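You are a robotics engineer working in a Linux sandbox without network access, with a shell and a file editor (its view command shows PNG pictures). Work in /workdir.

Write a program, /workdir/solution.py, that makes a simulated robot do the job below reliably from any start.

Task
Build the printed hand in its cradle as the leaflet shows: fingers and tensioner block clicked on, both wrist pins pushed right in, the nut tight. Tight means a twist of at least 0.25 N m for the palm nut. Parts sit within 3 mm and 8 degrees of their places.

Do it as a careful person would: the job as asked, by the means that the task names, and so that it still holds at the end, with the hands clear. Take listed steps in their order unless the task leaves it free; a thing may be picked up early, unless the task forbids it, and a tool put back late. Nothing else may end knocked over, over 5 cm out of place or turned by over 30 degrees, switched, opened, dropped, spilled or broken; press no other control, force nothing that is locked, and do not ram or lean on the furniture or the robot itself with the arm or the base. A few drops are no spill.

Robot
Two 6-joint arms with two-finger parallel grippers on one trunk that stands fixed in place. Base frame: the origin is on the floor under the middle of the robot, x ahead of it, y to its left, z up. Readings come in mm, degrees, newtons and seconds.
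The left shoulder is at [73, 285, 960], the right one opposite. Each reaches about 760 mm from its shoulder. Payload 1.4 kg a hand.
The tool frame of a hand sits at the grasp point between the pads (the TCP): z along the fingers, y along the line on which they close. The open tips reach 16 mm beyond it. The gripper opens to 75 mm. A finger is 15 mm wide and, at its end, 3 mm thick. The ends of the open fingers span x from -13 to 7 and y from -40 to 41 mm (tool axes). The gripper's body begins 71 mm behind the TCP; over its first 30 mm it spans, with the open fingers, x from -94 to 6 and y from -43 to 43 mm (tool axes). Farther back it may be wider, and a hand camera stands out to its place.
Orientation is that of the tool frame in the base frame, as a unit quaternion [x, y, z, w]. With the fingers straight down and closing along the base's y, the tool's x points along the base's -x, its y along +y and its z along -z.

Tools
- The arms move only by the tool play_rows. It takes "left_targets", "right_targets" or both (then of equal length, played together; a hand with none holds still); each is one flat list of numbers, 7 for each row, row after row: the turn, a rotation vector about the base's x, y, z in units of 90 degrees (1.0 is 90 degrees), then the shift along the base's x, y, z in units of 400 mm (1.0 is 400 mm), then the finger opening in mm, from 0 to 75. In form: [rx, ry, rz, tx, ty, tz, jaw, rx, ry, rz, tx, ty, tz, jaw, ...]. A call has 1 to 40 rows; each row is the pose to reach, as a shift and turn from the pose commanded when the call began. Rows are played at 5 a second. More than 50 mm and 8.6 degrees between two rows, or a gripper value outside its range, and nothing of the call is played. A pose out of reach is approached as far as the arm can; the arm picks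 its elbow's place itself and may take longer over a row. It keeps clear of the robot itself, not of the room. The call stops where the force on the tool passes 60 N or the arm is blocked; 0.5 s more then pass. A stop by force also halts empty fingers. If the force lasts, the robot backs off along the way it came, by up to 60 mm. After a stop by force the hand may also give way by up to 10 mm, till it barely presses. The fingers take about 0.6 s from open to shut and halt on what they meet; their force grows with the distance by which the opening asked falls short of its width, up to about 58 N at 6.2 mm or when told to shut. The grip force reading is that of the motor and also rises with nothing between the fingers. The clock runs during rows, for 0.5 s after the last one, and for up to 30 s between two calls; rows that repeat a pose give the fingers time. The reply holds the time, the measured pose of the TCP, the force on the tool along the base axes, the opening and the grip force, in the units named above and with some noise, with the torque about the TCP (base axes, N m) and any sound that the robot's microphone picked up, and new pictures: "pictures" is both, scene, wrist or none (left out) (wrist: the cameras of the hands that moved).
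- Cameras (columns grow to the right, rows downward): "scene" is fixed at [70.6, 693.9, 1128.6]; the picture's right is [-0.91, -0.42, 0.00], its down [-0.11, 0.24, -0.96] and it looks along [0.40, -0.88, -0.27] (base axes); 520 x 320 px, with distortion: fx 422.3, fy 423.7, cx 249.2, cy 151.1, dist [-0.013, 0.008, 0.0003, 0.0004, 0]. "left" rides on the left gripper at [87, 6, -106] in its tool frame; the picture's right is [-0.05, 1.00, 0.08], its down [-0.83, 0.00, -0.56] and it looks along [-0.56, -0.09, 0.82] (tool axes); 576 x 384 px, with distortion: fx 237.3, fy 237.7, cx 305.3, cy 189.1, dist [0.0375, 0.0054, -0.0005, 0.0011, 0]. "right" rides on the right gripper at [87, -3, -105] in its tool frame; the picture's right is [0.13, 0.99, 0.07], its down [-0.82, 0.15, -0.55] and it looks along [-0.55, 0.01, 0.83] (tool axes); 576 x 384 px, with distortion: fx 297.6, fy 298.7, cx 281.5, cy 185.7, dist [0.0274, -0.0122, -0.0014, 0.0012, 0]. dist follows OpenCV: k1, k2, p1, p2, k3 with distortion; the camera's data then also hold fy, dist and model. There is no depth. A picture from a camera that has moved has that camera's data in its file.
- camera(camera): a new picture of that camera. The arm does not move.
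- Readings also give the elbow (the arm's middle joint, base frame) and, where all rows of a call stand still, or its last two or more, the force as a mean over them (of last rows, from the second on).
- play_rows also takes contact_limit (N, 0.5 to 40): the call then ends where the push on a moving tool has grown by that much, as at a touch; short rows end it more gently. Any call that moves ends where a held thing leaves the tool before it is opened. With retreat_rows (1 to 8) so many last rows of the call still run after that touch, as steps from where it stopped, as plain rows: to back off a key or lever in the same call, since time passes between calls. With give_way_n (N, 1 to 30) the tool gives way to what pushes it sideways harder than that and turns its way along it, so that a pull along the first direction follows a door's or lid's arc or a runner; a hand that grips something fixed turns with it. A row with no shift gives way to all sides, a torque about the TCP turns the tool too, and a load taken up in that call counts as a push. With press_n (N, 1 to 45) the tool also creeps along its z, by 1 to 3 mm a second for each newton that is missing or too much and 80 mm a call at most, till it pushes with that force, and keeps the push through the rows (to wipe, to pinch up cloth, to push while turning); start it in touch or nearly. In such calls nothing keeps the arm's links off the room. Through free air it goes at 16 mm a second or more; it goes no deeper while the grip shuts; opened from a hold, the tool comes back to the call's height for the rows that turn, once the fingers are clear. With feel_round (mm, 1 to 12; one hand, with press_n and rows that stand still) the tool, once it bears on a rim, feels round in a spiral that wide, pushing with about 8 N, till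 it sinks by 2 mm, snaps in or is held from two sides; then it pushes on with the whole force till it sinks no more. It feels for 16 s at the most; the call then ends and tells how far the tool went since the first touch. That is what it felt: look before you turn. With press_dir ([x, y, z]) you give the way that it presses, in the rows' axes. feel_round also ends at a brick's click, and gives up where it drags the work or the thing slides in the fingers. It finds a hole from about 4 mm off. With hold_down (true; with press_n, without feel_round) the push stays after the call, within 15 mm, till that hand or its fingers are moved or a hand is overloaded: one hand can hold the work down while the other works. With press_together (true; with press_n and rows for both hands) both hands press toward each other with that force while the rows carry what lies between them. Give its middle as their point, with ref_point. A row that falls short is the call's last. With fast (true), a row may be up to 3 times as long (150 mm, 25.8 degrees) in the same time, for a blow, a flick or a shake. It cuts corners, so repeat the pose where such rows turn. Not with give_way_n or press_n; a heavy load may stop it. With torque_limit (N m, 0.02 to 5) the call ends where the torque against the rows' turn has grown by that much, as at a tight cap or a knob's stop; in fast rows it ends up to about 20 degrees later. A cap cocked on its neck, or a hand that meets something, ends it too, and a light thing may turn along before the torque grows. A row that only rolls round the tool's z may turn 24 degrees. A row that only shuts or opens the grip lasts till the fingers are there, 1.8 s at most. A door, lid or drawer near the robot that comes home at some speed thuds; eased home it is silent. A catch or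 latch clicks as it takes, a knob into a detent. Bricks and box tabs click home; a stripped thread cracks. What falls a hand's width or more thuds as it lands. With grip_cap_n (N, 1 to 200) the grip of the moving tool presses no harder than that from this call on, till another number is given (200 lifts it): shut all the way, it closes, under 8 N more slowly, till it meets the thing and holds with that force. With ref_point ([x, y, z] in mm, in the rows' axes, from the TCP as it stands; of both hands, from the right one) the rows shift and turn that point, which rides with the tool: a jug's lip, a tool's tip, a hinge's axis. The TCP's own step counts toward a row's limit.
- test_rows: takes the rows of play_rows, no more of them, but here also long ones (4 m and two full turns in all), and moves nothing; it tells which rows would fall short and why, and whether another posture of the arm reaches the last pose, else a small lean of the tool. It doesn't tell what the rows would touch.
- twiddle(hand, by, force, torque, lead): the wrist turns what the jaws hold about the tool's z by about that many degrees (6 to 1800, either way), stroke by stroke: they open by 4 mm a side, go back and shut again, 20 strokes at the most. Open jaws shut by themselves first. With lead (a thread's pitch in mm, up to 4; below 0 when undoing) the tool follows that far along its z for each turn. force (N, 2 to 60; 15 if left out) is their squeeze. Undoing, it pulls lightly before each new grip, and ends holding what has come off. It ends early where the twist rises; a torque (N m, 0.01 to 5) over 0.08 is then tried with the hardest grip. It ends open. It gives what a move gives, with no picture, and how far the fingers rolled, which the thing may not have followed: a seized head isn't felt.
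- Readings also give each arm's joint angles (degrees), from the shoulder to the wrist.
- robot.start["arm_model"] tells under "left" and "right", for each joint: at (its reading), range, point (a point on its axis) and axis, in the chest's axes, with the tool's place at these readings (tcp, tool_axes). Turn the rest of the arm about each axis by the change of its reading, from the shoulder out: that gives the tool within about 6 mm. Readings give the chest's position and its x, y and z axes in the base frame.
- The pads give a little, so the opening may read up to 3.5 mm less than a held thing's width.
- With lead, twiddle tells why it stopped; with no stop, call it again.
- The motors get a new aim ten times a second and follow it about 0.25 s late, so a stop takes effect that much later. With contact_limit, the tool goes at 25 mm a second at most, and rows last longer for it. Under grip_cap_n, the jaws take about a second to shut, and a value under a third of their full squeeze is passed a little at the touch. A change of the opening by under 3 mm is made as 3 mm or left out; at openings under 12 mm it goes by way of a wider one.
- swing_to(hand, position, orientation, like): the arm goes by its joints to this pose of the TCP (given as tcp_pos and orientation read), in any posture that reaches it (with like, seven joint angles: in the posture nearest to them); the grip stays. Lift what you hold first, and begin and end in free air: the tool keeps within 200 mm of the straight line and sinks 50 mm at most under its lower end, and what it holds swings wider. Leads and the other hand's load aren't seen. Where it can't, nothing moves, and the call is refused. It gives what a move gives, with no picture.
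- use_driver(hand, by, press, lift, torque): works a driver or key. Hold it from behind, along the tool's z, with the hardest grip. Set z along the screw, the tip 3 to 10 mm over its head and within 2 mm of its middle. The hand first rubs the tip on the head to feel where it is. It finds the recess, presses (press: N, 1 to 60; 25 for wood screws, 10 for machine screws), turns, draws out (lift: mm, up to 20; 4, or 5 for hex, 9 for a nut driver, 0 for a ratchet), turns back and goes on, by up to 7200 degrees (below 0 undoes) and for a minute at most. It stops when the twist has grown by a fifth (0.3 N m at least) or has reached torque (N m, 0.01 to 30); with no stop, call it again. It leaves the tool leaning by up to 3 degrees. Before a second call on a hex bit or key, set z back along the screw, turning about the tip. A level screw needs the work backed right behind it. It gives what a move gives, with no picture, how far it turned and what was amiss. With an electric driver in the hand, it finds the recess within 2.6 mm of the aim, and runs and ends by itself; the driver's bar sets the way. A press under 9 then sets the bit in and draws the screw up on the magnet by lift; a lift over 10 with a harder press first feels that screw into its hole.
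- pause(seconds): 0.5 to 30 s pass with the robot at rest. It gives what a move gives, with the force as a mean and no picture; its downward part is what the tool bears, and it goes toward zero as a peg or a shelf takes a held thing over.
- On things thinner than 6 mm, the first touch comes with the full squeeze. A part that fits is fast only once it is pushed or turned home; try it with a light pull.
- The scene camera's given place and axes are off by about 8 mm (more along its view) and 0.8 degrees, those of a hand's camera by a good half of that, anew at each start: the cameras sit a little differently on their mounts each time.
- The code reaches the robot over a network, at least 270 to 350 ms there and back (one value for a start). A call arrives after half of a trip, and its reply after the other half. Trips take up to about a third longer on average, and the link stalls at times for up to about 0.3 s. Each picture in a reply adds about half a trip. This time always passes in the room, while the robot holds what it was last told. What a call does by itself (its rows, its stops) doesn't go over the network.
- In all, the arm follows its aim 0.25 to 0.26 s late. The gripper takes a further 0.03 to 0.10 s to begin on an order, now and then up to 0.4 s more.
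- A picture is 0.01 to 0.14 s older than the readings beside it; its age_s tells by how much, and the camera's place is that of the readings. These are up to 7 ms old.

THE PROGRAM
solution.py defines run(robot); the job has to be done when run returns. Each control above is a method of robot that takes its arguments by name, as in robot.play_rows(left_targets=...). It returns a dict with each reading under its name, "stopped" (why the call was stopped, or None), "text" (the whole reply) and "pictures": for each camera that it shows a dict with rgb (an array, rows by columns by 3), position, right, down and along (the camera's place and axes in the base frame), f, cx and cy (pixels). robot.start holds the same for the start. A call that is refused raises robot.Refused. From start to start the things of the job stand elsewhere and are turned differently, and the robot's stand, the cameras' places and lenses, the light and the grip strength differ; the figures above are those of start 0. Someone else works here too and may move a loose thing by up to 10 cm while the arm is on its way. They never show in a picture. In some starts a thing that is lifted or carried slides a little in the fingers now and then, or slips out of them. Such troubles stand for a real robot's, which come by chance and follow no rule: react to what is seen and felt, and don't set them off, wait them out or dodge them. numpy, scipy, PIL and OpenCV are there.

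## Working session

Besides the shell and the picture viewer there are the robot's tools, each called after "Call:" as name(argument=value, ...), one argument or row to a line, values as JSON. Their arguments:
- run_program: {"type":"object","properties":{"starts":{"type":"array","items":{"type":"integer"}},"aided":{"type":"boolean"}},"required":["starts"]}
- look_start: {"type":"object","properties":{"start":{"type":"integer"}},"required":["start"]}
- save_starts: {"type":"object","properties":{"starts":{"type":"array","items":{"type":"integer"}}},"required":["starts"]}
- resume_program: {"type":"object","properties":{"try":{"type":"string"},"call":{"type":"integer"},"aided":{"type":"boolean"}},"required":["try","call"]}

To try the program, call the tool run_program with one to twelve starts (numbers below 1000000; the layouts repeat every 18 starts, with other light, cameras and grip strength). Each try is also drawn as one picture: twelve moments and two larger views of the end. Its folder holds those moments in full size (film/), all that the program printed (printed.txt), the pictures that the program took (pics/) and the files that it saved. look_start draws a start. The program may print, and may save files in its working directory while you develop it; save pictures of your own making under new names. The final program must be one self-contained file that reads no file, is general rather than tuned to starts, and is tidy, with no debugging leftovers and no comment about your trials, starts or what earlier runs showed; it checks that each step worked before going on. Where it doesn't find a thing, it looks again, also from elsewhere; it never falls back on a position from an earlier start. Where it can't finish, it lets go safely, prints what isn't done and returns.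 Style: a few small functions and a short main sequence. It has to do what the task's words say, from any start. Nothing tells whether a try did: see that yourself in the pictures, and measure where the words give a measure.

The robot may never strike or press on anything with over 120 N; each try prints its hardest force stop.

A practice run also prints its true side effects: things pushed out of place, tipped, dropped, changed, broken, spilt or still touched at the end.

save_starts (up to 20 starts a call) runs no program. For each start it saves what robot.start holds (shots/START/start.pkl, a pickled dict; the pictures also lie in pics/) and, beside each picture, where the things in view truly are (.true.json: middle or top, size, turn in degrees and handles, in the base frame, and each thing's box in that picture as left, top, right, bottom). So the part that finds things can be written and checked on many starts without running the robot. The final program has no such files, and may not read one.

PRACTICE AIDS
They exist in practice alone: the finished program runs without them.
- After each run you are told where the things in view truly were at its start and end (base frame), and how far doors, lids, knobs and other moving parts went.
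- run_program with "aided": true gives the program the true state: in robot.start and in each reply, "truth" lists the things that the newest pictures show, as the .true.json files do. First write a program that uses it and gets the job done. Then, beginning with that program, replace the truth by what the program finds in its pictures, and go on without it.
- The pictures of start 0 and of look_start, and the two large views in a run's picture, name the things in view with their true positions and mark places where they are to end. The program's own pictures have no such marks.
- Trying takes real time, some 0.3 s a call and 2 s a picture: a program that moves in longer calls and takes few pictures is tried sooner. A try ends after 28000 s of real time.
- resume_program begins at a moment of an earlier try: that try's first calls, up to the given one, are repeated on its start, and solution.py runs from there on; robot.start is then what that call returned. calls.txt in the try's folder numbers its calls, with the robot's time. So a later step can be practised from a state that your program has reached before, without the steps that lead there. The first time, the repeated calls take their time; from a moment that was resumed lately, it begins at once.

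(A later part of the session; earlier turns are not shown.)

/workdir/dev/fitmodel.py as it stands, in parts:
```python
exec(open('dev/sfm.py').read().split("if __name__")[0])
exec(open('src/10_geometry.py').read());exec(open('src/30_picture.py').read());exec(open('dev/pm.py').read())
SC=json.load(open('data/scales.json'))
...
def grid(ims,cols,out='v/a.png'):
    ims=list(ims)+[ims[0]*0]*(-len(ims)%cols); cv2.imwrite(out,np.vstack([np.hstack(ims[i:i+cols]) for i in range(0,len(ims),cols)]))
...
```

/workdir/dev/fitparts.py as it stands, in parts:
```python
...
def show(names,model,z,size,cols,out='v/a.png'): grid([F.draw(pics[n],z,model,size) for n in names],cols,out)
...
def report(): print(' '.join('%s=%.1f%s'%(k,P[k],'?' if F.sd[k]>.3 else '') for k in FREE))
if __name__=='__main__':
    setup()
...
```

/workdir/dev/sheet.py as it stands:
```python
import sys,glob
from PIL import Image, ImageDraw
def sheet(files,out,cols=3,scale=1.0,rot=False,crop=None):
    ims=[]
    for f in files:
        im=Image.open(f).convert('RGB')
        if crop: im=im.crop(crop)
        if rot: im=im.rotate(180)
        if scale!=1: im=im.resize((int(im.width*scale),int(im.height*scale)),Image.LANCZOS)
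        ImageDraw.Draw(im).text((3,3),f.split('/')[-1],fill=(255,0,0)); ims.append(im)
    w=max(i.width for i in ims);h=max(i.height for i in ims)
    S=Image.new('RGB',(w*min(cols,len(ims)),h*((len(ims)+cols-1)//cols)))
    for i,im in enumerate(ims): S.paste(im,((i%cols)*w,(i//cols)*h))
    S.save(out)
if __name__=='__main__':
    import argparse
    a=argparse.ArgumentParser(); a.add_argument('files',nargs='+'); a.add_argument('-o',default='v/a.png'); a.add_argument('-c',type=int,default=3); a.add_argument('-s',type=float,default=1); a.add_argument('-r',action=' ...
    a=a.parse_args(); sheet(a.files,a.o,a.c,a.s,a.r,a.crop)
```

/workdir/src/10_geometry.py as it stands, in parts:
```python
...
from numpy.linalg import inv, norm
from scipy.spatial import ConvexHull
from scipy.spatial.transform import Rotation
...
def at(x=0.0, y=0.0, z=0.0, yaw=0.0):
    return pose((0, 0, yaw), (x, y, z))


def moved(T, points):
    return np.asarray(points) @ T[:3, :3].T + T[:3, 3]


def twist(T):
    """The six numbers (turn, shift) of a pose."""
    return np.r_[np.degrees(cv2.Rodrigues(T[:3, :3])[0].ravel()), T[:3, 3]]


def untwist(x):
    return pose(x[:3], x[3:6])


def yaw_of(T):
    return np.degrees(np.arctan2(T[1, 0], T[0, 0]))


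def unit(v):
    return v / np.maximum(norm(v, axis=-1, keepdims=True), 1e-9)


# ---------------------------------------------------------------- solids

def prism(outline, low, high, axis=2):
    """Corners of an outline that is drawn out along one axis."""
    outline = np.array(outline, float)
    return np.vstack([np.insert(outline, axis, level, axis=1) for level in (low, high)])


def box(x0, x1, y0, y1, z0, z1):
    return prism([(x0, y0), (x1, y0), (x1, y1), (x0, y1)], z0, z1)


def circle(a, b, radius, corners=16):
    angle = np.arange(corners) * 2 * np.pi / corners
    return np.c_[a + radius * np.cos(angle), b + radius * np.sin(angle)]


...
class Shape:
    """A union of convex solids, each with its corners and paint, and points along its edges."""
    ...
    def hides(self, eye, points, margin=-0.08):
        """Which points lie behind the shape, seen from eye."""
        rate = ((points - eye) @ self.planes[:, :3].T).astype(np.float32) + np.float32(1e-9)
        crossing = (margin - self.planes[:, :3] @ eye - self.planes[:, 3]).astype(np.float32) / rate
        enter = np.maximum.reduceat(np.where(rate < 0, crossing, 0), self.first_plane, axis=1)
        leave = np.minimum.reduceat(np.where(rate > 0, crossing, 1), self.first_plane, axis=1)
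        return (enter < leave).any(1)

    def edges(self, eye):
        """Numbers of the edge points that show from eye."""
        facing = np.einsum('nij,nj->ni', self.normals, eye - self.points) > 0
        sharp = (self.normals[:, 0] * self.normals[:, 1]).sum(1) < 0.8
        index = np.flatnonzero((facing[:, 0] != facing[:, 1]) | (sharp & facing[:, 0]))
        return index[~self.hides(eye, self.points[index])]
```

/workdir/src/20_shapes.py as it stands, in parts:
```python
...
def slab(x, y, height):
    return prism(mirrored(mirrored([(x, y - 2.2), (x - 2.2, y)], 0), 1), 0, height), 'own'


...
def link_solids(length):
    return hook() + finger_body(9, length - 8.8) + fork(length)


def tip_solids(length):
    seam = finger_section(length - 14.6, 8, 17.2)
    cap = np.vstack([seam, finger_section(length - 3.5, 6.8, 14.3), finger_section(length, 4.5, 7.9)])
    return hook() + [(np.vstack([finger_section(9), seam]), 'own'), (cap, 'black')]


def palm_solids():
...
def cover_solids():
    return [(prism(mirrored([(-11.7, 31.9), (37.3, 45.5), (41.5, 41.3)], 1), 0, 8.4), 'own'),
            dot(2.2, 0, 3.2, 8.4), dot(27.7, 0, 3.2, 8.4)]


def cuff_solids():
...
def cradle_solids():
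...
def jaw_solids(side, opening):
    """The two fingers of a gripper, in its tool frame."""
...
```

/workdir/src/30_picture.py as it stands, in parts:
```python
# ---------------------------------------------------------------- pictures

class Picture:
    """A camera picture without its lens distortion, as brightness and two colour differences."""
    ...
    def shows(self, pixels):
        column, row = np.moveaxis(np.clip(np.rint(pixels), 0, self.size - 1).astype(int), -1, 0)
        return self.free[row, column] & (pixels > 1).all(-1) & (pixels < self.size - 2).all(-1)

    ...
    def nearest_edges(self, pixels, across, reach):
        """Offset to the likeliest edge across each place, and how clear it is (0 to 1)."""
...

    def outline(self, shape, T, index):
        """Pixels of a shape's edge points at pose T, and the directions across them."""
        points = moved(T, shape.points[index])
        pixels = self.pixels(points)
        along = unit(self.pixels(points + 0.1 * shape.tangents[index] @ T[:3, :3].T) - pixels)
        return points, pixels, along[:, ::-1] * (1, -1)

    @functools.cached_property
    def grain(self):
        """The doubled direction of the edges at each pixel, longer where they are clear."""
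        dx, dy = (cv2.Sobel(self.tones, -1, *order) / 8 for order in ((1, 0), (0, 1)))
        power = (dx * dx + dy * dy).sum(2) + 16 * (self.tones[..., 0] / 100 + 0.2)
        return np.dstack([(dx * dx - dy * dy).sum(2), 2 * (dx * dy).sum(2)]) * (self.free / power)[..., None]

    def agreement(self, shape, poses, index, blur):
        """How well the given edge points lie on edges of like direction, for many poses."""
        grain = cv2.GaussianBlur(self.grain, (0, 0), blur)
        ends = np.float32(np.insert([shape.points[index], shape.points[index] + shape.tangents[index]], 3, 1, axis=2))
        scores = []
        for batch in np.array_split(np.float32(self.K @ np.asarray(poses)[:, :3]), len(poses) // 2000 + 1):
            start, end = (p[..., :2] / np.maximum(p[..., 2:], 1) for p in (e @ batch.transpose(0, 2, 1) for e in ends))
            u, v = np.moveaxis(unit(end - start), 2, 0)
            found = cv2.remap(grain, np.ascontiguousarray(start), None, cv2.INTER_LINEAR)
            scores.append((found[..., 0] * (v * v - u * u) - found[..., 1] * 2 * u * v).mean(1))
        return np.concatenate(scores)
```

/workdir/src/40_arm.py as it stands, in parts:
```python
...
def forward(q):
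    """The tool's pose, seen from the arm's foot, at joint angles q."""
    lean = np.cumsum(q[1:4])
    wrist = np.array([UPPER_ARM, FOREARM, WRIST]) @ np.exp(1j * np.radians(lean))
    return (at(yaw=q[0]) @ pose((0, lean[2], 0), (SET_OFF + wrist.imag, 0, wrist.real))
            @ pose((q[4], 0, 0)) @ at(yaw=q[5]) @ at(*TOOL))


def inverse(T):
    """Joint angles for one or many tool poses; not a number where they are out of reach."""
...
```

```bash
cd /workdir && python3 - <<'E'
s=open('src/10_geometry.py').read()
s=s.replace("from scipy.spatial import ConvexHull","from scipy import sparse\nfrom scipy.sparse.linalg import spsolve\nfrom scipy.spatial import ConvexHull")
s=s.replace('''

# ---------------------------------------------------------------- solids
''','''

def ramp(value, zero, one):
    return np.clip((value - zero) / (one - zero), 0, 1)


def shifted(T, *steps):
    """The pose T moved to each point of a grid."""
    shifts = np.array(list(itertools.product(*steps)))
    poses = np.tile(T, (len(shifts), 1, 1))
    poses[:, :len(steps), 3] += shifts
    return poses


def around(reach, step):
    return np.arange(-round(reach / step), round(reach / step) + 1) * step


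# ---------------------------------------------------------------- solids
''')
open('src/10_geometry.py','w').write(s)
s=open('src/30_picture.py').read()
s=s.replace('''        grain = cv2.GaussianBlur(self.grain, (0, 0), blur)
''','''        grain = self.grain(blur)
''').replace('''    @functools.cached_property
    def grain(self):''','''    @functools.lru_cache(maxsize=40)
    def grain(self, blur):''').replace('''        return np.dstack([(dx * dx - dy * dy).sum(2), 2 * (dx * dy).sum(2)]) * (self.free / power)[..., None]
''','''        grain = np.dstack([(dx * dx - dy * dy).sum(2), 2 * (dx * dy).sum(2)]) * (self.free / power)[..., None]
        return cv2.GaussianBlur(grain, (0, 0), blur)
''')
s=s.rstrip()+'''

    def fit(self, shape, guess, index, spread):
        """The pose that lays the given edge points on the picture's edges, and the weight of its six numbers."""
        T, prior = guess, np.diag(np.array(spread, float) ** -2)
        for reach in (4, 3, 3, 2, 2, 2, 1.5, 1.5):
            points, pixels, across = self.outline(shape, T, index)
            offset, clear = self.nearest_edges(pixels, across, reach)
            pull = across * np.diag(self.K)[:2] / points[:, 2:]
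            pull = np.c_[pull, -(pull * points[:, :2]).sum(1) / points[:, 2]] @ T[:3, :3]
            slopes = np.c_[np.radians(np.cross(shape.points[index], pull)), pull]
            noise = 0.35 * reach
            weight = 0.25 * clear * shape.share[index] * self.shows(pixels) / (noise + offset ** 2 / noise) ** 2
            firmness = slopes.T * weight @ slopes
            step = np.linalg.solve(firmness + prior, slopes.T * weight @ offset - prior @ twist(inv(guess) @ T))
            T = T @ untwist(1.3 * step)
        return T, firmness


'''
open('src/30_picture.py','w').write(s)
E
cat > src/50_world.py <<'E'
# ---------------------------------------------------------------- what has been seen

HUES = {'purple': (265, 35), 'red': (357, 16), 'orange': (21, 14), 'yellow': (47, 16), 'green': (125, 45),
        'blue': (222, 25), 'pink': (335, 20), 'brass': (43, 18)}
ON_TABLE, IN_PLACE, LOOSE = (0.5, 0.5, 30, 50, 50, 0.3), (1, 1, 1.5, 1, 1, 1), (6, 6, 10, 20, 20, 20)


class Estimate:
    """Robust least squares over everything seen so far."""

    def __init__(self):
        self.x, self.spread, self.facts = np.zeros(0), np.zeros(0), []

    def unknowns(self, *spread):
        self.x, self.spread = np.r_[self.x, np.zeros(len(spread))], np.r_[self.spread, spread]
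        return np.arange(len(self.x))[-len(spread):]

    def learn(self, index, misfit):
        """Notes that misfit(), six numbers that depend on the given unknowns, should vanish."""
        now, slopes = misfit(), np.zeros((6, len(index)))
        for column, i in enumerate(index):
            self.x[i] += 0.01
            slopes[:, column] = (misfit() - now) / 0.01
            self.x[i] -= 0.01
        self.facts.append((slopes.ravel(), np.tile(index, 6), [len(index)] * 6, now - slopes @ self.x[index]))

    def solve(self):
        slopes, columns, counts, base = map(np.concatenate, zip(*self.facts))
        slopes = sparse.csr_matrix((slopes, columns, np.r_[0, np.cumsum(counts)]), (len(base), len(self.x)))
        for tolerance in (1000, 100, 20, 20):
            misfit = ((base + slopes @ self.x).reshape(-1, 6) ** 2).sum(1)
            weighted = slopes.T @ sparse.diags(np.repeat(1 / (1 + misfit / tolerance), 6))
            self.x = spsolve((weighted @ slopes + sparse.diags(self.spread ** -2)).tocsc(), -weighted @ base)


class Frame:
    """A pose that hangs on another one, with six unknown corrections."""

    def __init__(self, estimate, parent, base, spread):
        self.estimate, self.parent, self.base, self.own = estimate, parent, base, estimate.unknowns(*spread)

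    def unknowns(self):
        return np.r_[self.parent.unknowns(), self.own] if self.parent else self.own

    def local(self):
        return self.base @ untwist(self.estimate.x[self.own])

    def pose(self):
        return self.parent.pose() @ self.local() if self.parent else self.local()


class Posture:
    """Where an arm's tool truly is at given joint readings."""

    def __init__(self, arm, q):
        self.unknowns, self.pose = arm.unknowns, lambda: arm.real(q)


class View(Picture):
    """A picture of a hand camera, with the gripper blanked out and its grey used to balance the colours."""

    def __init__(self, arm, data, opening):
        super().__init__(data)
        self.arm = arm
        q = inverse(inv(arm.foot.base) @ camera_pose(data) @ inv(arm.bracket.base))
        self.tool = Frame(arm.estimate, Posture(arm, q), np.eye(4), (0.15, 0.15, 0.15, 0.6, 0.6, 0.6))
        gripper = np.zeros(self.free.shape, np.uint8)
        for corners, _ in jaw_solids(arm.side, opening) + [(box(-94, 2, -48, 48, -110, -70), 'own')]:
            cv2.fillConvexPoly(gripper, cv2.convexHull(np.int32(self.pixels(moved(inv(arm.bracket.pose()), corners)))), 1)
        self.free &= cv2.dilate(gripper, np.ones((7, 7))) == 0
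        grey = np.median(unit(self.rgb[gripper > 0] + 2), axis=0)
        self.hsv = cv2.cvtColor(cv2.GaussianBlur(np.float32(self.rgb / grey), (0, 0), 0.8), cv2.COLOR_RGB2HSV)
        self.hsv[..., 2] /= np.median(self.hsv[self.free, 2])

    def camera(self):
        return self.tool.pose() @ self.arm.bracket.pose()

    def likeness(self, colour, pixels):
        """How much the given pixels look like a colour, from 0 to 1."""
        column, row = np.moveaxis(np.clip(np.rint(pixels), 0, self.size - 1).astype(int), -1, 0)
        hue, saturation, value = np.moveaxis(self.hsv[row, column], -1, 0)
        if colour == 'black':
            return ramp(value, 1.0, 0.4) * ramp(saturation * value, 0.3, 0.1)
        if colour == 'white':
            return ramp(value, 0.5, 1.2) * ramp(saturation, 0.35, 0.08)
        if colour == 'grey':
            return ramp(saturation, 0.35, 0.15)
        middle, width = HUES[colour]
        return np.exp(-(((hue - middle + 180) % 360 - 180) / width) ** 2) * ramp(saturation, 0.1, 0.8)


class Thing:
    def __init__(self, name, colour, solids, spacing=1.2):
        self.name, self.colour, self.shape, self.frame = name, colour, Shape(solids, spacing), None
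        self.rests = [at(z=-self.shape.corners[:, 2].min())]

    def pose(self):
        return self.frame.pose()


class Sighting:
    """A thing fitted into one view. Its pose is the camera's view of it, in the kit's units."""

    def __init__(self, view, thing, guess, index, spread=LOOSE):
        self.view, self.thing, shape = view, thing, thing.shape
        self.pose, self.firmness = view.fit(shape, guess, index, spread)
        self.edges = view.agreement(shape, [self.pose], index, 0.3)[0]
        pixels = view.pixels(moved(self.pose, shape.skin))
        shown = view.shows(pixels) & ~shape.hides(inv(self.pose)[:3, 3], shape.skin)
        matches = [view.likeness(colour, pixels[shown & (shape.skin_paints == paint)])
                   for paint, colour in (('own', thing.colour), ('black', 'black'))]
        self.colours = min([match.mean() for match in matches if len(match) > 4], default=0)
        self.score = self.edges * np.sqrt(self.colours)


class World:
    def __init__(self, things):
        self.estimate, self.things = Estimate(), things
        self.table = Frame(self.estimate, None, at(400, 0, 742), (0.01, 0.01, 0.01, 0.01, 0.01, 12))
        self.size = self.estimate.unknowns(6)

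    @property
    def scale(self):
        return 0.95 + self.estimate.x[self.size[0]] / 100

    def rescaled(self, T, power=1):
        T = np.array(T)
        T[..., :3, 3] *= self.scale ** power
        return T

    def seen_from(self, view, T):
        return self.rescaled(inv(view.camera()) @ T, -1)

    def middle(self, thing):
        return moved(thing.pose(), thing.shape.middle * self.scale)

    def hidden(self, view, points, skip=None, margin=-0.3):
        """Which points lie behind a thing whose place is known."""
        hidden, eye = np.zeros(len(points), bool), view.camera()[:3, 3]
        rays = unit(points - eye)
        for thing in self.things:
            if thing.frame and thing is not skip:
                near = ~hidden & (norm(np.cross(rays, self.middle(thing) - eye), axis=1) < thing.shape.radius + 5)
                if near.any():
                    inward = inv(thing.pose())
                    hidden[near] = thing.shape.hides(moved(inward, eye) / self.scale,
                                                     moved(inward, points[near]) / self.scale, margin)
        return hidden

    def open_edges(self, view, thing, seen):
        """The edge points of a thing that a view shows, and their share of those that face it."""
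        index = thing.shape.edges(inv(seen)[:3, 3])
        points = moved(seen, thing.shape.points[index])
        shown = view.shows(view.pixels(points)) & (points[:, 2] > 20)
        shown[shown] = ~self.hidden(view, moved(view.camera(), points[shown] * self.scale), thing)
        return index[shown], shown.sum() / max(len(index), 1)

    def accept(self, sighting):
        view, frame = sighting.view, sighting.thing.frame
        ray = sighting.pose[:3, :3].T @ moved(sighting.pose, sighting.thing.shape.middle)
        doubt = inv(sighting.firmness + np.eye(6) * 1e-4) + np.diag([12 / sighting.thing.shape.radius] * 3 + [0.25] * 3) ** 2
        doubt[3:, 3:] += np.outer(ray, ray) * (0.2 / sighting.thing.shape.radius) ** 2
        weight = np.linalg.cholesky(inv(doubt)).T
        index = np.unique(np.r_[view.tool.unknowns(), view.arm.bracket.own, frame.unknowns(), self.size])
        self.estimate.learn(index, lambda: weight @ twist(inv(sighting.pose) @ self.seen_from(view, frame.pose())))

    def put(self, thing, T, parent, spread):
        thing.frame = Frame(self.estimate, parent, inv(parent.pose()) @ T, spread)

    def track(self, view, thing, doubt=3, least=0.35):
        """The thing as a view shows it within doubt of where it is expected; None if too little of it is in sight."""
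        seen = self.seen_from(view, thing.pose())
        middle = moved(seen, thing.shape.middle)
        if middle[2] < 0.45 * norm(middle) - thing.shape.radius or norm(middle) > 400 + 3 * thing.shape.radius:
            return None
        index, share = self.open_edges(view, thing, seen)
        if share >= least:
            steps = around(doubt, max(norm(middle) / 220, doubt / 20))
            poses = shifted(seen, steps, steps)
            seen = poses[view.agreement(thing.shape, poses, index[::len(index) // 200 + 1], 1.2).argmax()]
            index, share = self.open_edges(view, thing, seen)
        return Sighting(view, thing, seen, index) if share >= least else None

    def spots(self, view, thing):
        """Places on the table where a view shows a patch of a thing's colour, each with its strength."""
        x, y = np.meshgrid(np.arange(90, 850, 3), np.arange(-990, 990, 3))
        points = np.dstack([x, y, np.full(x.shape, self.table.pose()[2, 3] + 0.6 * np.ptp(thing.shape.corners[:, 2]))])
        seen = moved(inv(view.camera()), points)
        pixels = view.pixels(seen)
        shown = view.shows(pixels) & (seen[..., 2] > 20) & (norm(seen, axis=2) < 480 + 2 * thing.shape.radius)
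        like = np.ones(x.shape, np.float32)
        like[shown] = view.likeness(thing.colour, pixels[shown])
        window = np.ones((int(thing.shape.radius / 3) * 2 + 3,) * 2)
        like = cv2.GaussianBlur(cv2.morphologyEx(like, cv2.MORPH_TOPHAT, window) * shown, (0, 0), thing.shape.radius / 10)
        peaks = (like == cv2.dilate(like, window)) & (like > 0.06)
        clear = ~self.hidden(view, points[peaks], thing, 2)
        return [(strength, point, view) for strength, point in zip(like[peaks][clear], points[peaks][clear])]

    def examine(self, view, thing, spot, rests):
        """The best sighting of a thing that lies near a spot."""
        shape, trials = thing.shape, []
        steps = around(4 + shape.radius / 4, max(norm(spot - view.camera()[:3, 3]) / 160, shape.radius / 20))
        for rest, yaw in itertools.product(rests, range(0, 360, 12)):
            T = at(*spot[:2], self.table.pose()[2, 3], yaw) @ self.rescaled(at(*-moved(rest, shape.middle)[:2]) @ rest)
            poses = self.seen_from(view, shifted(T, steps, steps))
            index = shape.edges(inv(poses[len(poses) // 2])[:3, 3], 200)
            scores = view.agreement(shape, poses, index, 1.2)
            trials.append((scores.max(), poses[scores.argmax()]))
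        trials = sorted(trials, key=lambda trial: -trial[0])[:4]
        return max((Sighting(view, thing, seen, shape.edges(inv(seen)[:3, 3], 600)) for _, seen in trials),
                   key=lambda sighting: sighting.score)


E
python3 - <<'E'
s=open('/workdir/src/10_geometry.py').read()
s=s.replace('''    def edges(self, eye):
        """Numbers of the edge points that show from eye."""''','''    def edges(self, eye, most=5000):
        """Numbers of the edge points that show from eye."""''').replace('''        return index[~self.hides(eye''','''        index = index[::len(index) // most + 1]
        return index[~self.hides(eye''')
open('/workdir/src/10_geometry.py','w').write(s)
E
cat >> src/40_arm.py <<'E'


def sag(q):
    """How far the joints give under the arm's own weight."""
    upper, fore, hand = np.moveaxis(np.sin(np.radians(np.cumsum(q[..., 1:4], axis=-1))), -1, 0)
    return np.multiply.outer(0.3 * upper + 0.17 * fore, np.eye(6)[1]) + np.multiply.outer(0.45 * hand, np.eye(6)[3])


def camera_pose(data):
    T = at(*data['position'])
    T[:3, :3] = Rotation.from_matrix(np.transpose([data['right'], data['down'], data['along']])).as_matrix()
    return T


class Arm:
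    """One arm. Its poses are true ones: the readings, corrected by what the camera has seen."""

    def __init__(self, robot, side, estimate):
        self.robot, self.side, self.estimate = robot, side, estimate
        self.foot = Frame(estimate, None, at(60, 300 if side == 'left' else -300, 960), (0.3, 0.5, 0.1, 12, 12, 4))
        self.offsets = estimate.unknowns(0.8, 0.8, 0.8, 3, 3, 3)
        self.note(robot.start)
        self.aim, self.jaw = self.q, self.opening
        bracket = inv(self.foot.base @ forward(self.q)) @ camera_pose(robot.start['pictures'][side])
        self.bracket = Frame(estimate, None, bracket, (0.4, 0.4, 0.4, 8, 8, 15))
        home = np.array([0, 20, 75, 85, 0, 0])
        estimate.learn(self.unknowns(), lambda: np.r_[(self.real(home) - self.foot.base @ forward(home))[:3, 3] / 3, 0, 0, 0])

    def note(self, reply):
        T = at(*reply[self.side + '_tcp_pos'])
        T[:3, :3] = Rotation.from_quat(reply[self.side + '_orientation']).as_matrix()
        self.q, self.opening = inverse(inv(self.foot.base) @ T), reply[self.side + '_opening']

    def unknowns(self):
        return np.r_[self.foot.own, self.offsets]

    def real(self, q):
        return self.foot.pose() @ forward(q + self.estimate.x[self.offsets] + sag(q))

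    def find_camera(self, data):
        """Learns from the fingers in a picture how the camera sits on its bracket."""
        picture, jaws = Picture(data), Shape(jaw_solids(self.side, self.opening))
        seen = inv(self.bracket.base)
        poses = shifted(seen, around(12, 1), around(12, 1), around(26, 2))
        index = jaws.edges(self.bracket.base[:3, 3], 400)
        seen = poses[picture.agreement(jaws, poses, index, 2).argmax()]
        for _ in range(2):
            seen, _ = picture.fit(jaws, seen, jaws.edges(inv(seen)[:3, 3]), (0.4, 0.4, 0.4, 5, 5, 5))
        self.estimate.learn(self.bracket.own, lambda: twist(self.bracket.pose() @ seen) / 0.2)
        self.estimate.solve()


E
cat > dev/t_detect.py <<'E'
import glob,pickle,sys,time,json
for f in ('10_geometry','20_shapes','30_picture','40_arm','50_world'): exec(compile(open(f'src/{f}.py').read(),f,'exec'))
np.set_printoptions(suppress=True,precision=2,linewidth=170)
def kit():
    T=[Thing('palm','blue',palm_solids()),Thing('cuff','blue',cuff_solids())]
    T+=[Thing(c+' tip',c,tip_solids(v[2])) for c,v in FINGERS.items()]+[Thing(c+' link',c,link_solids(v[1])) for c,v in FINGERS.items()]
    T+=[Thing('bar','pink',[slab(6.9,24.4,14.2),dot(0,0,3.6,14.2)]),Thing('cover','white',cover_solids()),Thing('block','white',[slab(20.2,13.9,15)]),Thing('nut','brass',[(prism(circle(0,0,12.4,24),0,11.4),'own'),dot(0,0,3.2,11.4)]),
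        Thing('pin','black',[(prism(circle(0,0,9.6,6),-10.7,0,0),'own'),(prism(circle(0,0,3.1),0,16,0),'steel')])]
    return T
if __name__=='__main__':
  for s in sys.argv[1:]:
    t0=time.time(); L=pickle.load(open(f'runs/007_start{s}/log.pkl','rb'))
    class R: start=L[0]
    W=World(kit()); A={h:Arm(R,h,W.estimate) for h in ('left','right')}
    for h in A: A[h].find_camera(L[0]['pictures'][h])
    V=[View(A[h],p,75) for r in L[1:] for h,p in r['pictures'].items()]
    rows=[]
    for t in W.things:
        sp=sorted([x for v in V for x in W.spots(v,t)],key=lambda x:-x[0]); row=[]
        S=sorted([(W.examine(v,t,p,t.rests),st,i) for i,(st,p,v) in enumerate(sp[:14])],key=lambda x:-x[0].score)
        for g,st,i in S[:5]:
            c=g.view.pixels(moved(g.pose,t.shape.middle)); r=int(t.shape.radius*1.5*g.view.K[0,0]/g.pose[2,3])+2
            im=cv2.resize(cv2.getRectSubPix(np.uint8(g.view.rgb[...,::-1]),(2*r,2*r),tuple(c)),(100,100))
            cv2.putText(im,'%.2f %.2f'%(g.edges,g.colours),(0,10),0,.4,(0,255,255));cv2.putText(im,'%.2f #%d/%d'%(st,i,len(sp)),(0,97),0,.4,(0,255,255)); row.append(im)
        rows.append(np.vstack(row+[np.zeros((100,100,3),np.uint8)]*(5-len(row))))
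    cv2.imwrite(f'v/d{s}.png',np.hstack(rows)); print(s,time.time()-t0)
E
export OMP_NUM_THREADS=1 OPENBLAS_NUM_THREADS=1; (python3 dev/t_detect.py 19 & python3 dev/t_detect.py 25; wait); python3 -c "
import cv2,numpy as np; cv2.imwrite('v/a.png',np.vstack([cv2.imread(f'v/d{s}.png') for s in (19,25)]))"
```

```text
25 17.99472999572754
19 18.340513944625854
```

View /workdir/v/a.png

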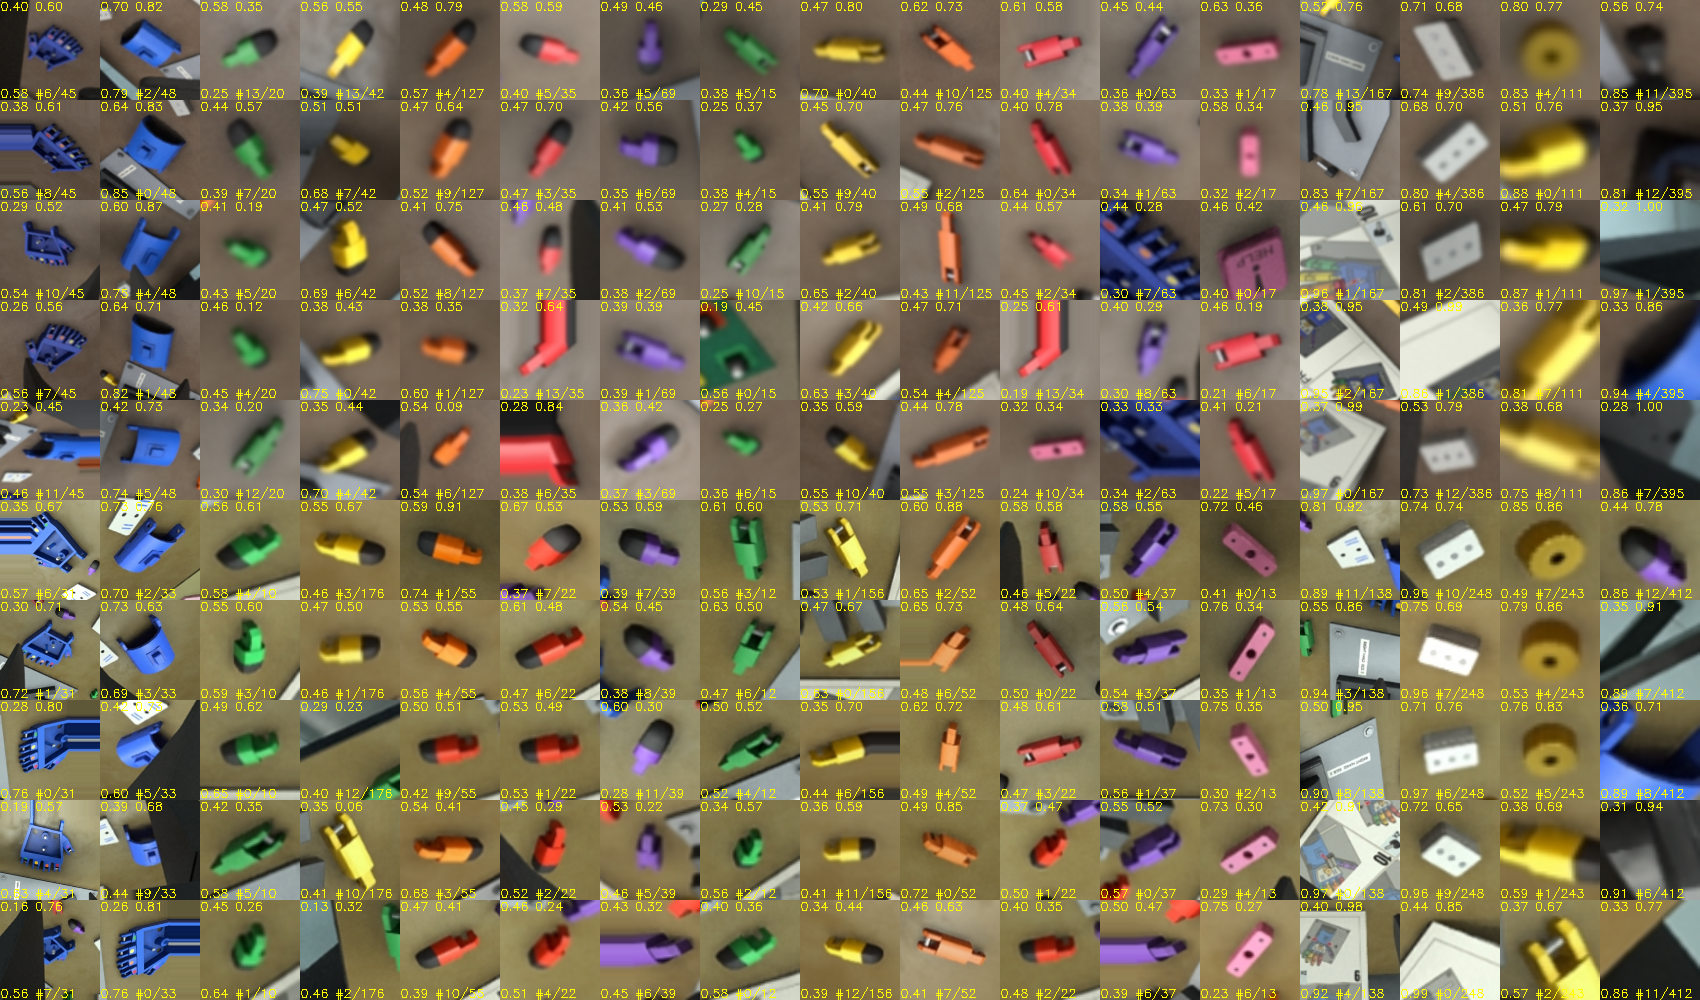

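```bash
cd /workdir && python3 - <<'E'
s=open('src/50_world.py').read()
a=s.index("    def spots(self"); b=s.index("    def examine(self")
s=s[:a]+'''    def spots(self, views, thing):
        """Places on the table where the views show a patch of a thing's colour, the clearest first."""
        x, y = np.meshgrid(np.arange(90, 850, 3), np.arange(-990, 990, 3))
        points = np.dstack([x, y, np.full(x.shape, self.level + 0.6 * np.ptp(thing.shape.corners[:, 2]))])
        window = np.ones((int(thing.shape.radius / 3) * 2 + 3,) * 2)
        total, weights = np.zeros(x.shape), np.full(x.shape, 0.1)
        for view in views:
            seen = moved(inv(view.camera()), points)
            pixels, distance = view.pixels(seen), norm(seen, axis=2)
            shown = view.shows(pixels) & (seen[..., 2] > 20) & (distance < 500 + 2 * thing.shape.radius)
            like = np.ones(x.shape, np.float32)
            like[shown] = view.likeness(thing.colour, pixels[shown])
            weight = shown * (300 / distance) ** 2
            total += weight * cv2.morphologyEx(like, cv2.MORPH_TOPHAT, window)
            weights += weight
        like = np.subtract(*[cv2.GaussianBlur(total / weights, (0, 0), thing.shape.radius / k) for k in (10, 3)])
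        peaks = (like == cv2.dilate(like, window)) & (like > 0.03)
        return points[peaks][np.argsort(-like[peaks])]

    def witnesses(self, views, thing, spot):
        """The views that show a spot and what lies around it, the nearest first."""
        ring = spot + prism(np.vstack([circle(0, 0, k * thing.shape.radius, 6) for k in (0.3, 0.7)]), 0, 0)
        shares = [(view.shows(view.pixels(moved(inv(view.camera()), ring))) & ~self.hidden(view, ring, thing, 1)).mean()
                  for view in views]
        ranked = [(norm(view.camera()[:3, 3] - spot) / share ** 2, view) for view, share in zip(views, shares) if share > 0.7]
        return [view for distance, view in sorted(ranked, key=lambda pair: pair[0]) if distance < 550 + 3 * thing.shape.radius]

'''+s[b:].rstrip()+'''

    def find(self, thing, views, rests):
        """Looks for a thing all over the views. Tells whether it was found."""
        thing.frame, best, tried = None, (0, None, []), 0
        for spot in self.spots(views, thing)[:60]:
            witnesses = self.witnesses(views, thing, spot)[:4]
            tried += bool(witnesses)
            for view in witnesses[:2] if tried <= 5 else []:
                first = self.examine(view, thing, spot, rests)
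                self.put(thing, self.grounded(first, rests), self.table, ON_TABLE)
                sightings = list(filter(None, (self.track(view, thing, 4, 0.6, FIRM) for view in witnesses)))
                score = sum(sighting.score for sighting in sightings) / (len(sightings) + 0.2)
                self.log.append((score, spot))
                best = max(best, (score, thing.frame, sightings), key=lambda trial: trial[0])
        score, thing.frame, sightings = best
        for sighting in sightings:
            self.accept(sighting)
        self.estimate.solve()
        return score

    def grounded(self, sighting, rests):
        """The pose on the table that looks most like a sighting."""
        camera, middle = sighting.view.camera(), sighting.thing.shape.middle * self.scale
        T = camera @ self.rescaled(sighting.pose)
        rest = self.rescaled(max(rests, key=lambda rest: rest[2, :3] @ T[2, :3]))
        ray, middle = moved(T, middle) - camera[:3, 3], moved(rest, middle)
        spot = camera[:3, 3] + ray * (self.level + middle[2] - camera[2, 3]) / ray[2]
        return at(*spot, yaw_of(T @ inv(rest))) @ at(*-middle) @ rest

    def calibrate(self, views, things):
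        """Learns the arms' errors, the table's height and the kit's size from parts that several views show."""
        sightings, known = [], len(self.estimate.facts)
        for thing in things:
            found = [self.examine(view, thing, spot, thing.rests[:1]) for view in views
                     for spot in self.spots([view], thing)[:2] if self.witnesses([view], thing, spot)]
            best = max(found, key=lambda sighting: sighting.score, default=None)
            if best and best.score > 0.25:
                self.put(thing, self.grounded(best, thing.rests[:1]), self.table, ON_TABLE)
                sightings += [sighting for sighting in found if sighting.score > 0.6 * best.score
                              and near(self.grounded(sighting, thing.rests[:1]), thing.pose(), 80, 20)]
        for _ in range(3):
            del self.estimate.facts[known:]
            for sighting in sightings:
                self.accept(sighting)
            self.estimate.solve()

    def find_fixture(self, thing, views, centre, reach):
        """Finds a large thing by its outline, within reach (x, y, turn) of a pose on the table."""
        for step, blur in ((8, 4), (2, 1.2)):
            poses = np.vstack([shifted(centre @ at(yaw=yaw), around(reach[0], step), around(reach[1], step))
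                               for yaw in around(reach[2], step / 2)])
            scores = 0
            for view in views:
                seen = self.seen_from(view, poses @ self.rescaled(thing.rests[0]))
                index = thing.shape.edges(inv(seen[len(seen) // 2])[:3, 3], 150)
                scores += view.agreement(thing.shape, seen, index, blur)
            centre, reach = poses[scores.argmax()], (12, 12, 6)
        self.put(thing, centre @ self.rescaled(thing.rests[0]), self.table, (0.1, 0.1, 10, 30, 30, 1))
        sightings = [sighting for view in views if (sighting := self.track(view, thing, 3, 0.25)) and sighting.edges > 0.2]
        for sighting in sightings:
            self.accept(sighting)
        self.estimate.solve()
        return [sighting.edges for sighting in sightings]


'''
s=s.replace("ON_TABLE, IN_PLACE, LOOSE = (0.5, 0.5, 30, 50, 50, 0.3), (1, 1, 1.5, 1, 1, 1), (6, 6, 10, 20, 20, 20)",
"ON_TABLE, IN_PLACE = (0.5, 0.5, 30, 50, 50, 0.3), (1, 1, 1.5, 1, 1, 1)\nFIRM, LOOSE = (2, 2, 6, 4, 4, 4), (6, 6, 10, 20, 20, 20)")
s=s.replace("doubt=3, least=0.35):","doubt=3, least=0.35, spread=LOOSE):").replace("Sighting(view, thing, seen, index) if","Sighting(view, thing, seen, index, spread) if")
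s=s.replace('''    def rescaled(self''','''    @property
    def level(self):
        return self.table.pose()[2, 3]

    def rescaled(self''').replace("near = ~hidden &","close = ~hidden &").replace("if near.any()","if close.any()").replace("hidden[near]","hidden[close]").replace("points[near]","points[close]")
open('src/50_world.py','w').write(s)
s=open('src/10_geometry.py').read()
s=s.replace('''def yaw_of(T):''','''def near(A, B, shift, turn):
    difference = twist(inv(A) @ B)
    return norm(difference[3:]) < shift and norm(difference[:3]) < turn


def yaw_of(T):''')
open('src/10_geometry.py','w').write(s)
s=open('dev/t_detect.py').read()
s=s[:s.index("    rows=[]")]+'''    W.calibrate(V,W.things[1:12]); t1=time.time(); x=W.estimate.x
    SC=json.load(open('data/scales.json'))[int(s)%18]; tr=json.load(open(f'shots/{int(s)%18}/pics/000_scene.true.json'))['things']
    def rep(): x=W.estimate.x; print(s,len(W.estimate.facts),'scale %.3f/%.3f z %.1f/%.0f'%(W.scale,SC,W.level,tr[0]['foot_top_z'][0]),*[x[A[h].offsets].round(1) for h in A])
    rep()
    C=Thing('cradle','grey',cradle_solids(),2.5); e=W.find_fixture(C,V,at(440,-50,W.level),(150,450,36)); t2=time.time()
    parts=W.things+kit()[-1:]; W.things=parts+[C]; rows=[]; out=[]
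    for t in parts: t.frame=None
    for t in parts:
        W.log=[]; sc=W.find(t,V,t.rests[:1])
        if not t.frame: out.append(t.name+' NONE'); continue
        m=W.middle(t); d=min(norm(m[:2]-np.array(u['centre'][:2])) for u in tr); sec=max([a for a,p in W.log if norm(p-m)>30],default=0)
        out.append('%s %.2f/%.2f%s'%(t.name[0]+t.name.split()[-1][:3],sc,sec,' !%.0f'%d if d>(18 if t.name in('palm','cuff') else 6) and t.name not in('nut','block') else ''))
    rep(); print('   cradle',twist(C.pose())[2:],np.array(e),'t %.0f %.0f %.0f'%(t1-t0,t2-t1,time.time()-t2)); print('  ',', '.join(out),flush=True)
    X,Y=np.meshgrid(np.arange(950,50,-2.),np.arange(950,-950,-2.),indexing='ij'); Pn=np.dstack([X,Y,X*0+W.level]); im=np.zeros(Pn.shape); best=X*0+1e9
    for v in V:
        q=moved(inv(v.camera()),Pn); px=v.pixels(q); k=v.shows(px)&(q[...,2]>20)&(norm(q,axis=2)<best); im[k]=cv2.remap(v.rgb,np.float32(px),None,1)[k]; best[k]=norm(q,axis=2)[k]
    im=np.uint8(im[...,::-1]).copy()
    for t in W.things:
        if t.frame: cv2.polylines(im,[cv2.convexHull(np.int32((950-moved(t.pose(),t.shape.corners*W.scale)[:,1::-1])/2))],True,(0,255,0))
    cv2.putText(im,s,(10,30),0,1,(0,255,255),2); cv2.imwrite(f'v/o{s}.png',im)
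    pickle.dump(dict(cams=[v.camera() for v in V],level=W.level,scale=W.scale,poses={t.name+str(i):t.pose() for i,t in enumerate(W.things) if t.frame}),open(f'data/survey{s}.p','wb'))
'''
open('dev/t_detect.py','w').write(s)
E
export OMP_NUM_THREADS=1 OPENBLAS_NUM_THREADS=1; (python3 dev/t_detect.py 18 19 20 > /tmp/1.txt 2>&1 & python3 dev/t_detect.py 25 29 30 >/tmp/2.txt 2>&1; wait); cat /tmp/1.txt /tmp/2.txt; python3 dev/sheet.py -c 2 -o v/a.png v/o*.png
```

```text
18 50 scale 0.976/0.989 z 743.5/743 [ 0.8 -0.4  0.2 -0.5  2.8 -2.6] [-0.9 -0.1  0.7  3.  -2.9  3.4]
18 121 scale 0.983/0.989 z 742.9/743 [ 1.  -0.  -0.1 -0.6  3.  -2.4] [-1.  -0.   0.8  2.8 -2.9  3.4]
   cradle [   6.56  462.49 -270.26  761.96] [0.53 0.84 0.75 0.74 0.75 0.76 0.76 0.74 0.82 0.7  0.69] t 22 9 25
   ppal 0.49/0.09, ccuf 0.60/0.16, gtip 0.40/0.10, ytip 0.48/0.06, otip 0.43/0.32, rtip 0.34/0.08, ptip 0.27/0.12, glin 0.34/0.12, ylin 0.46/0.07, olin 0.40/0.24, rlin 0.31/0.09, plin 0.34/0.09, bbar 0.43/0.07, ccov 0.73/0.29, bblo 0.50/0.30, nnut 0.57/0.21, ppin 0.44/0.16, ppin 0.16/0.14 !563
19 40 scale 0.886/0.880 z 741.1/742 [-0.3  0.3  0.3  2.8 -2.2 -0.9] [-0.4  0.8  0.  -0.1 -2.3 -1.7]
19 103 scale 0.879/0.880 z 741.7/742 [-0.3  0.4  0.3  2.6 -2.  -1. ] [-0.5  1.   0.1 -0.2 -2.4 -1.8]
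   cradle [   7.07  377.7  -288.5   758.49] [0.66 0.71 0.74 0.74 0.73 0.74 0.7  0.74 0.64 0.65] t 21 10 27
   ppal 0.33/0.06, ccuf 0.56/0.09, gtip 0.25/0.10, ytip 0.34/0.04, otip 0.26/0.03, rtip 0.36/0.04, ptip 0.26/0.16, glin 0.15/0.12, ylin 0.31/0.17, olin 0.42/0.10, rlin 0.37/0.15, plin 0.24/0.05, bbar 0.31/0.17, ccov 0.71/0.38, bblo 0.51/0.35, nnut 0.40/0.22, ppin 0.39/0.29, ppin 0.34/0.29
20 46 scale 0.880/0.881 z 748.3/748 [-0.  -0.5  0.6  1.2 -0.3  2.5] [ 0.1  0.4 -0.1 -2.3  0.6 -1.6]
20 107 scale 0.875/0.881 z 748.9/748 [-0.1 -0.3  0.6  1.2 -0.4  2.4] [ 0.2  0.3  0.  -2.4  0.7 -1.4]
   cradle [  -3.48  342.28 -350.13  766.21] [0.71 0.82 0.73 0.78 0.75 0.7  0.77 0.52 0.86] t 24 10 27
   ppal 0.49/0.08, ccuf 0.55/0.19, gtip 0.07/0.05 !622, ytip 0.38/0.08, otip 0.38/0.12, rtip 0.35/0.10, ptip 0.35/0.07, glin 0.32/0.10, ylin 0.34/0.05, olin 0.41/0.15, rlin 0.37/0.07, plin 0.34/0.07, bbar 0.29/0.11, ccov 0.71/0.32, bblo 0.50/0.33, nnut 0.55/0.15, ppin 0.24/0.23 !574, ppin 0.23/0.23 !14
25 43 scale 0.988/1.000 z 745.9/745 [ 0.1  0.1 -0.2 -2.2  1.2  0.8] [ 0.3 -0.3  0.1 -1.8  1.7 -3.6]
25 110 scale 0.991/1.000 z 746.3/745 [ 0.2 -0.2 -0.  -2.3  1.2  0.8] [ 0.2 -0.1  0.  -2.1  1.6 -3.8]
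   cradle [ -4.47 435.5  236.69 765.78] [0.71 0.79 0.82 0.74 0.72 0.8  0.83 0.86 0.78 0.72] t 19 10 24
   ppal 0.54/0.09, ccuf 0.55/0.19, gtip 0.37/0.14, ytip 0.45/0.06, otip 0.38/0.32, rtip 0.37/0.11, ptip 0.34/0.10, glin 0.42/0.00, ylin 0.43/0.06, olin 0.49/0.21, rlin 0.38/0.09, plin 0.40/0.07, bbar 0.40/0.00, ccov 0.73/0.32, bblo 0.56/0.31, nnut 0.55/0.07, ppin 0.49/0.49, ppin 0.49/0.24
29 48 scale 0.936/0.939 z 735.6/736 [-0.2 -0.1 -0.3 -2.3 -0.3 -0.5] [ 0.3 -0.2  0.5  2.4 -0.7 -0.1]
29 114 scale 0.933/0.939 z 736.8/736 [ 0.1 -0.2 -0.1 -2.5 -0.1 -0.2] [-0.2  0.   0.5  2.4 -0.6 -0.1]
   cradle [ -6.01 502.01 148.34 754.27] [0.78 0.74 0.77 0.74 0.7  0.69 0.8  0.77 0.81 0.74 0.65] t 21 11 24
   ppal 0.46/0.10, ccuf 0.55/0.10, gtip 0.26/0.12, ytip 0.34/0.04, otip 0.27/0.25, rtip 0.27/0.05, ptip 0.34/0.10, glin 0.34/0.00, ylin 0.35/0.09, olin 0.43/0.10, rlin 0.45/0.07, plin 0.35/0.00, bbar 0.44/0.00, ccov 0.66/0.39, bblo 0.51/0.16, nnut 0.63/0.11, ppin 0.46/0.35, ppin 0.18/0.00 !357
30 36 scale 0.939/0.952 z 742.5/743 [-0.1  0.7  0.2  2.8 -0.7 -0.9] [-0.2  0.3 -0.1 -4.8 -0.1  4.1]
30 102 scale 0.946/0.952 z 744.8/743 [ 0.1 -0.2  0.6  3.6 -0.3 -1. ] [ 0.3 -0.1 -0.1 -4.6 -0.2  4.1]
   cradle [   5.72  461.59 -114.01  763.23] [0.33 0.75 0.71 0.78 0.74 0.72 0.79 0.79 0.71 0.68 0.74 0.84] t 20 10 24
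   ppal 0.43/0.07, ccuf 0.54/0.16, gtip 0.32/0.09, ytip 0.34/0.14, otip 0.48/0.25, rtip 0.41/0.10, ptip 0.27/0.06, glin 0.35/0.00, ylin 0.37/0.14, olin 0.45/0.08, rlin 0.47/0.00, plin 0.33/0.06, bbar 0.40/0.00, ccov 0.69/0.33, bblo 0.51/0.26, nnut 0.57/0.00, ppin 0.45/0.41, ppin 0.41/0.22
```

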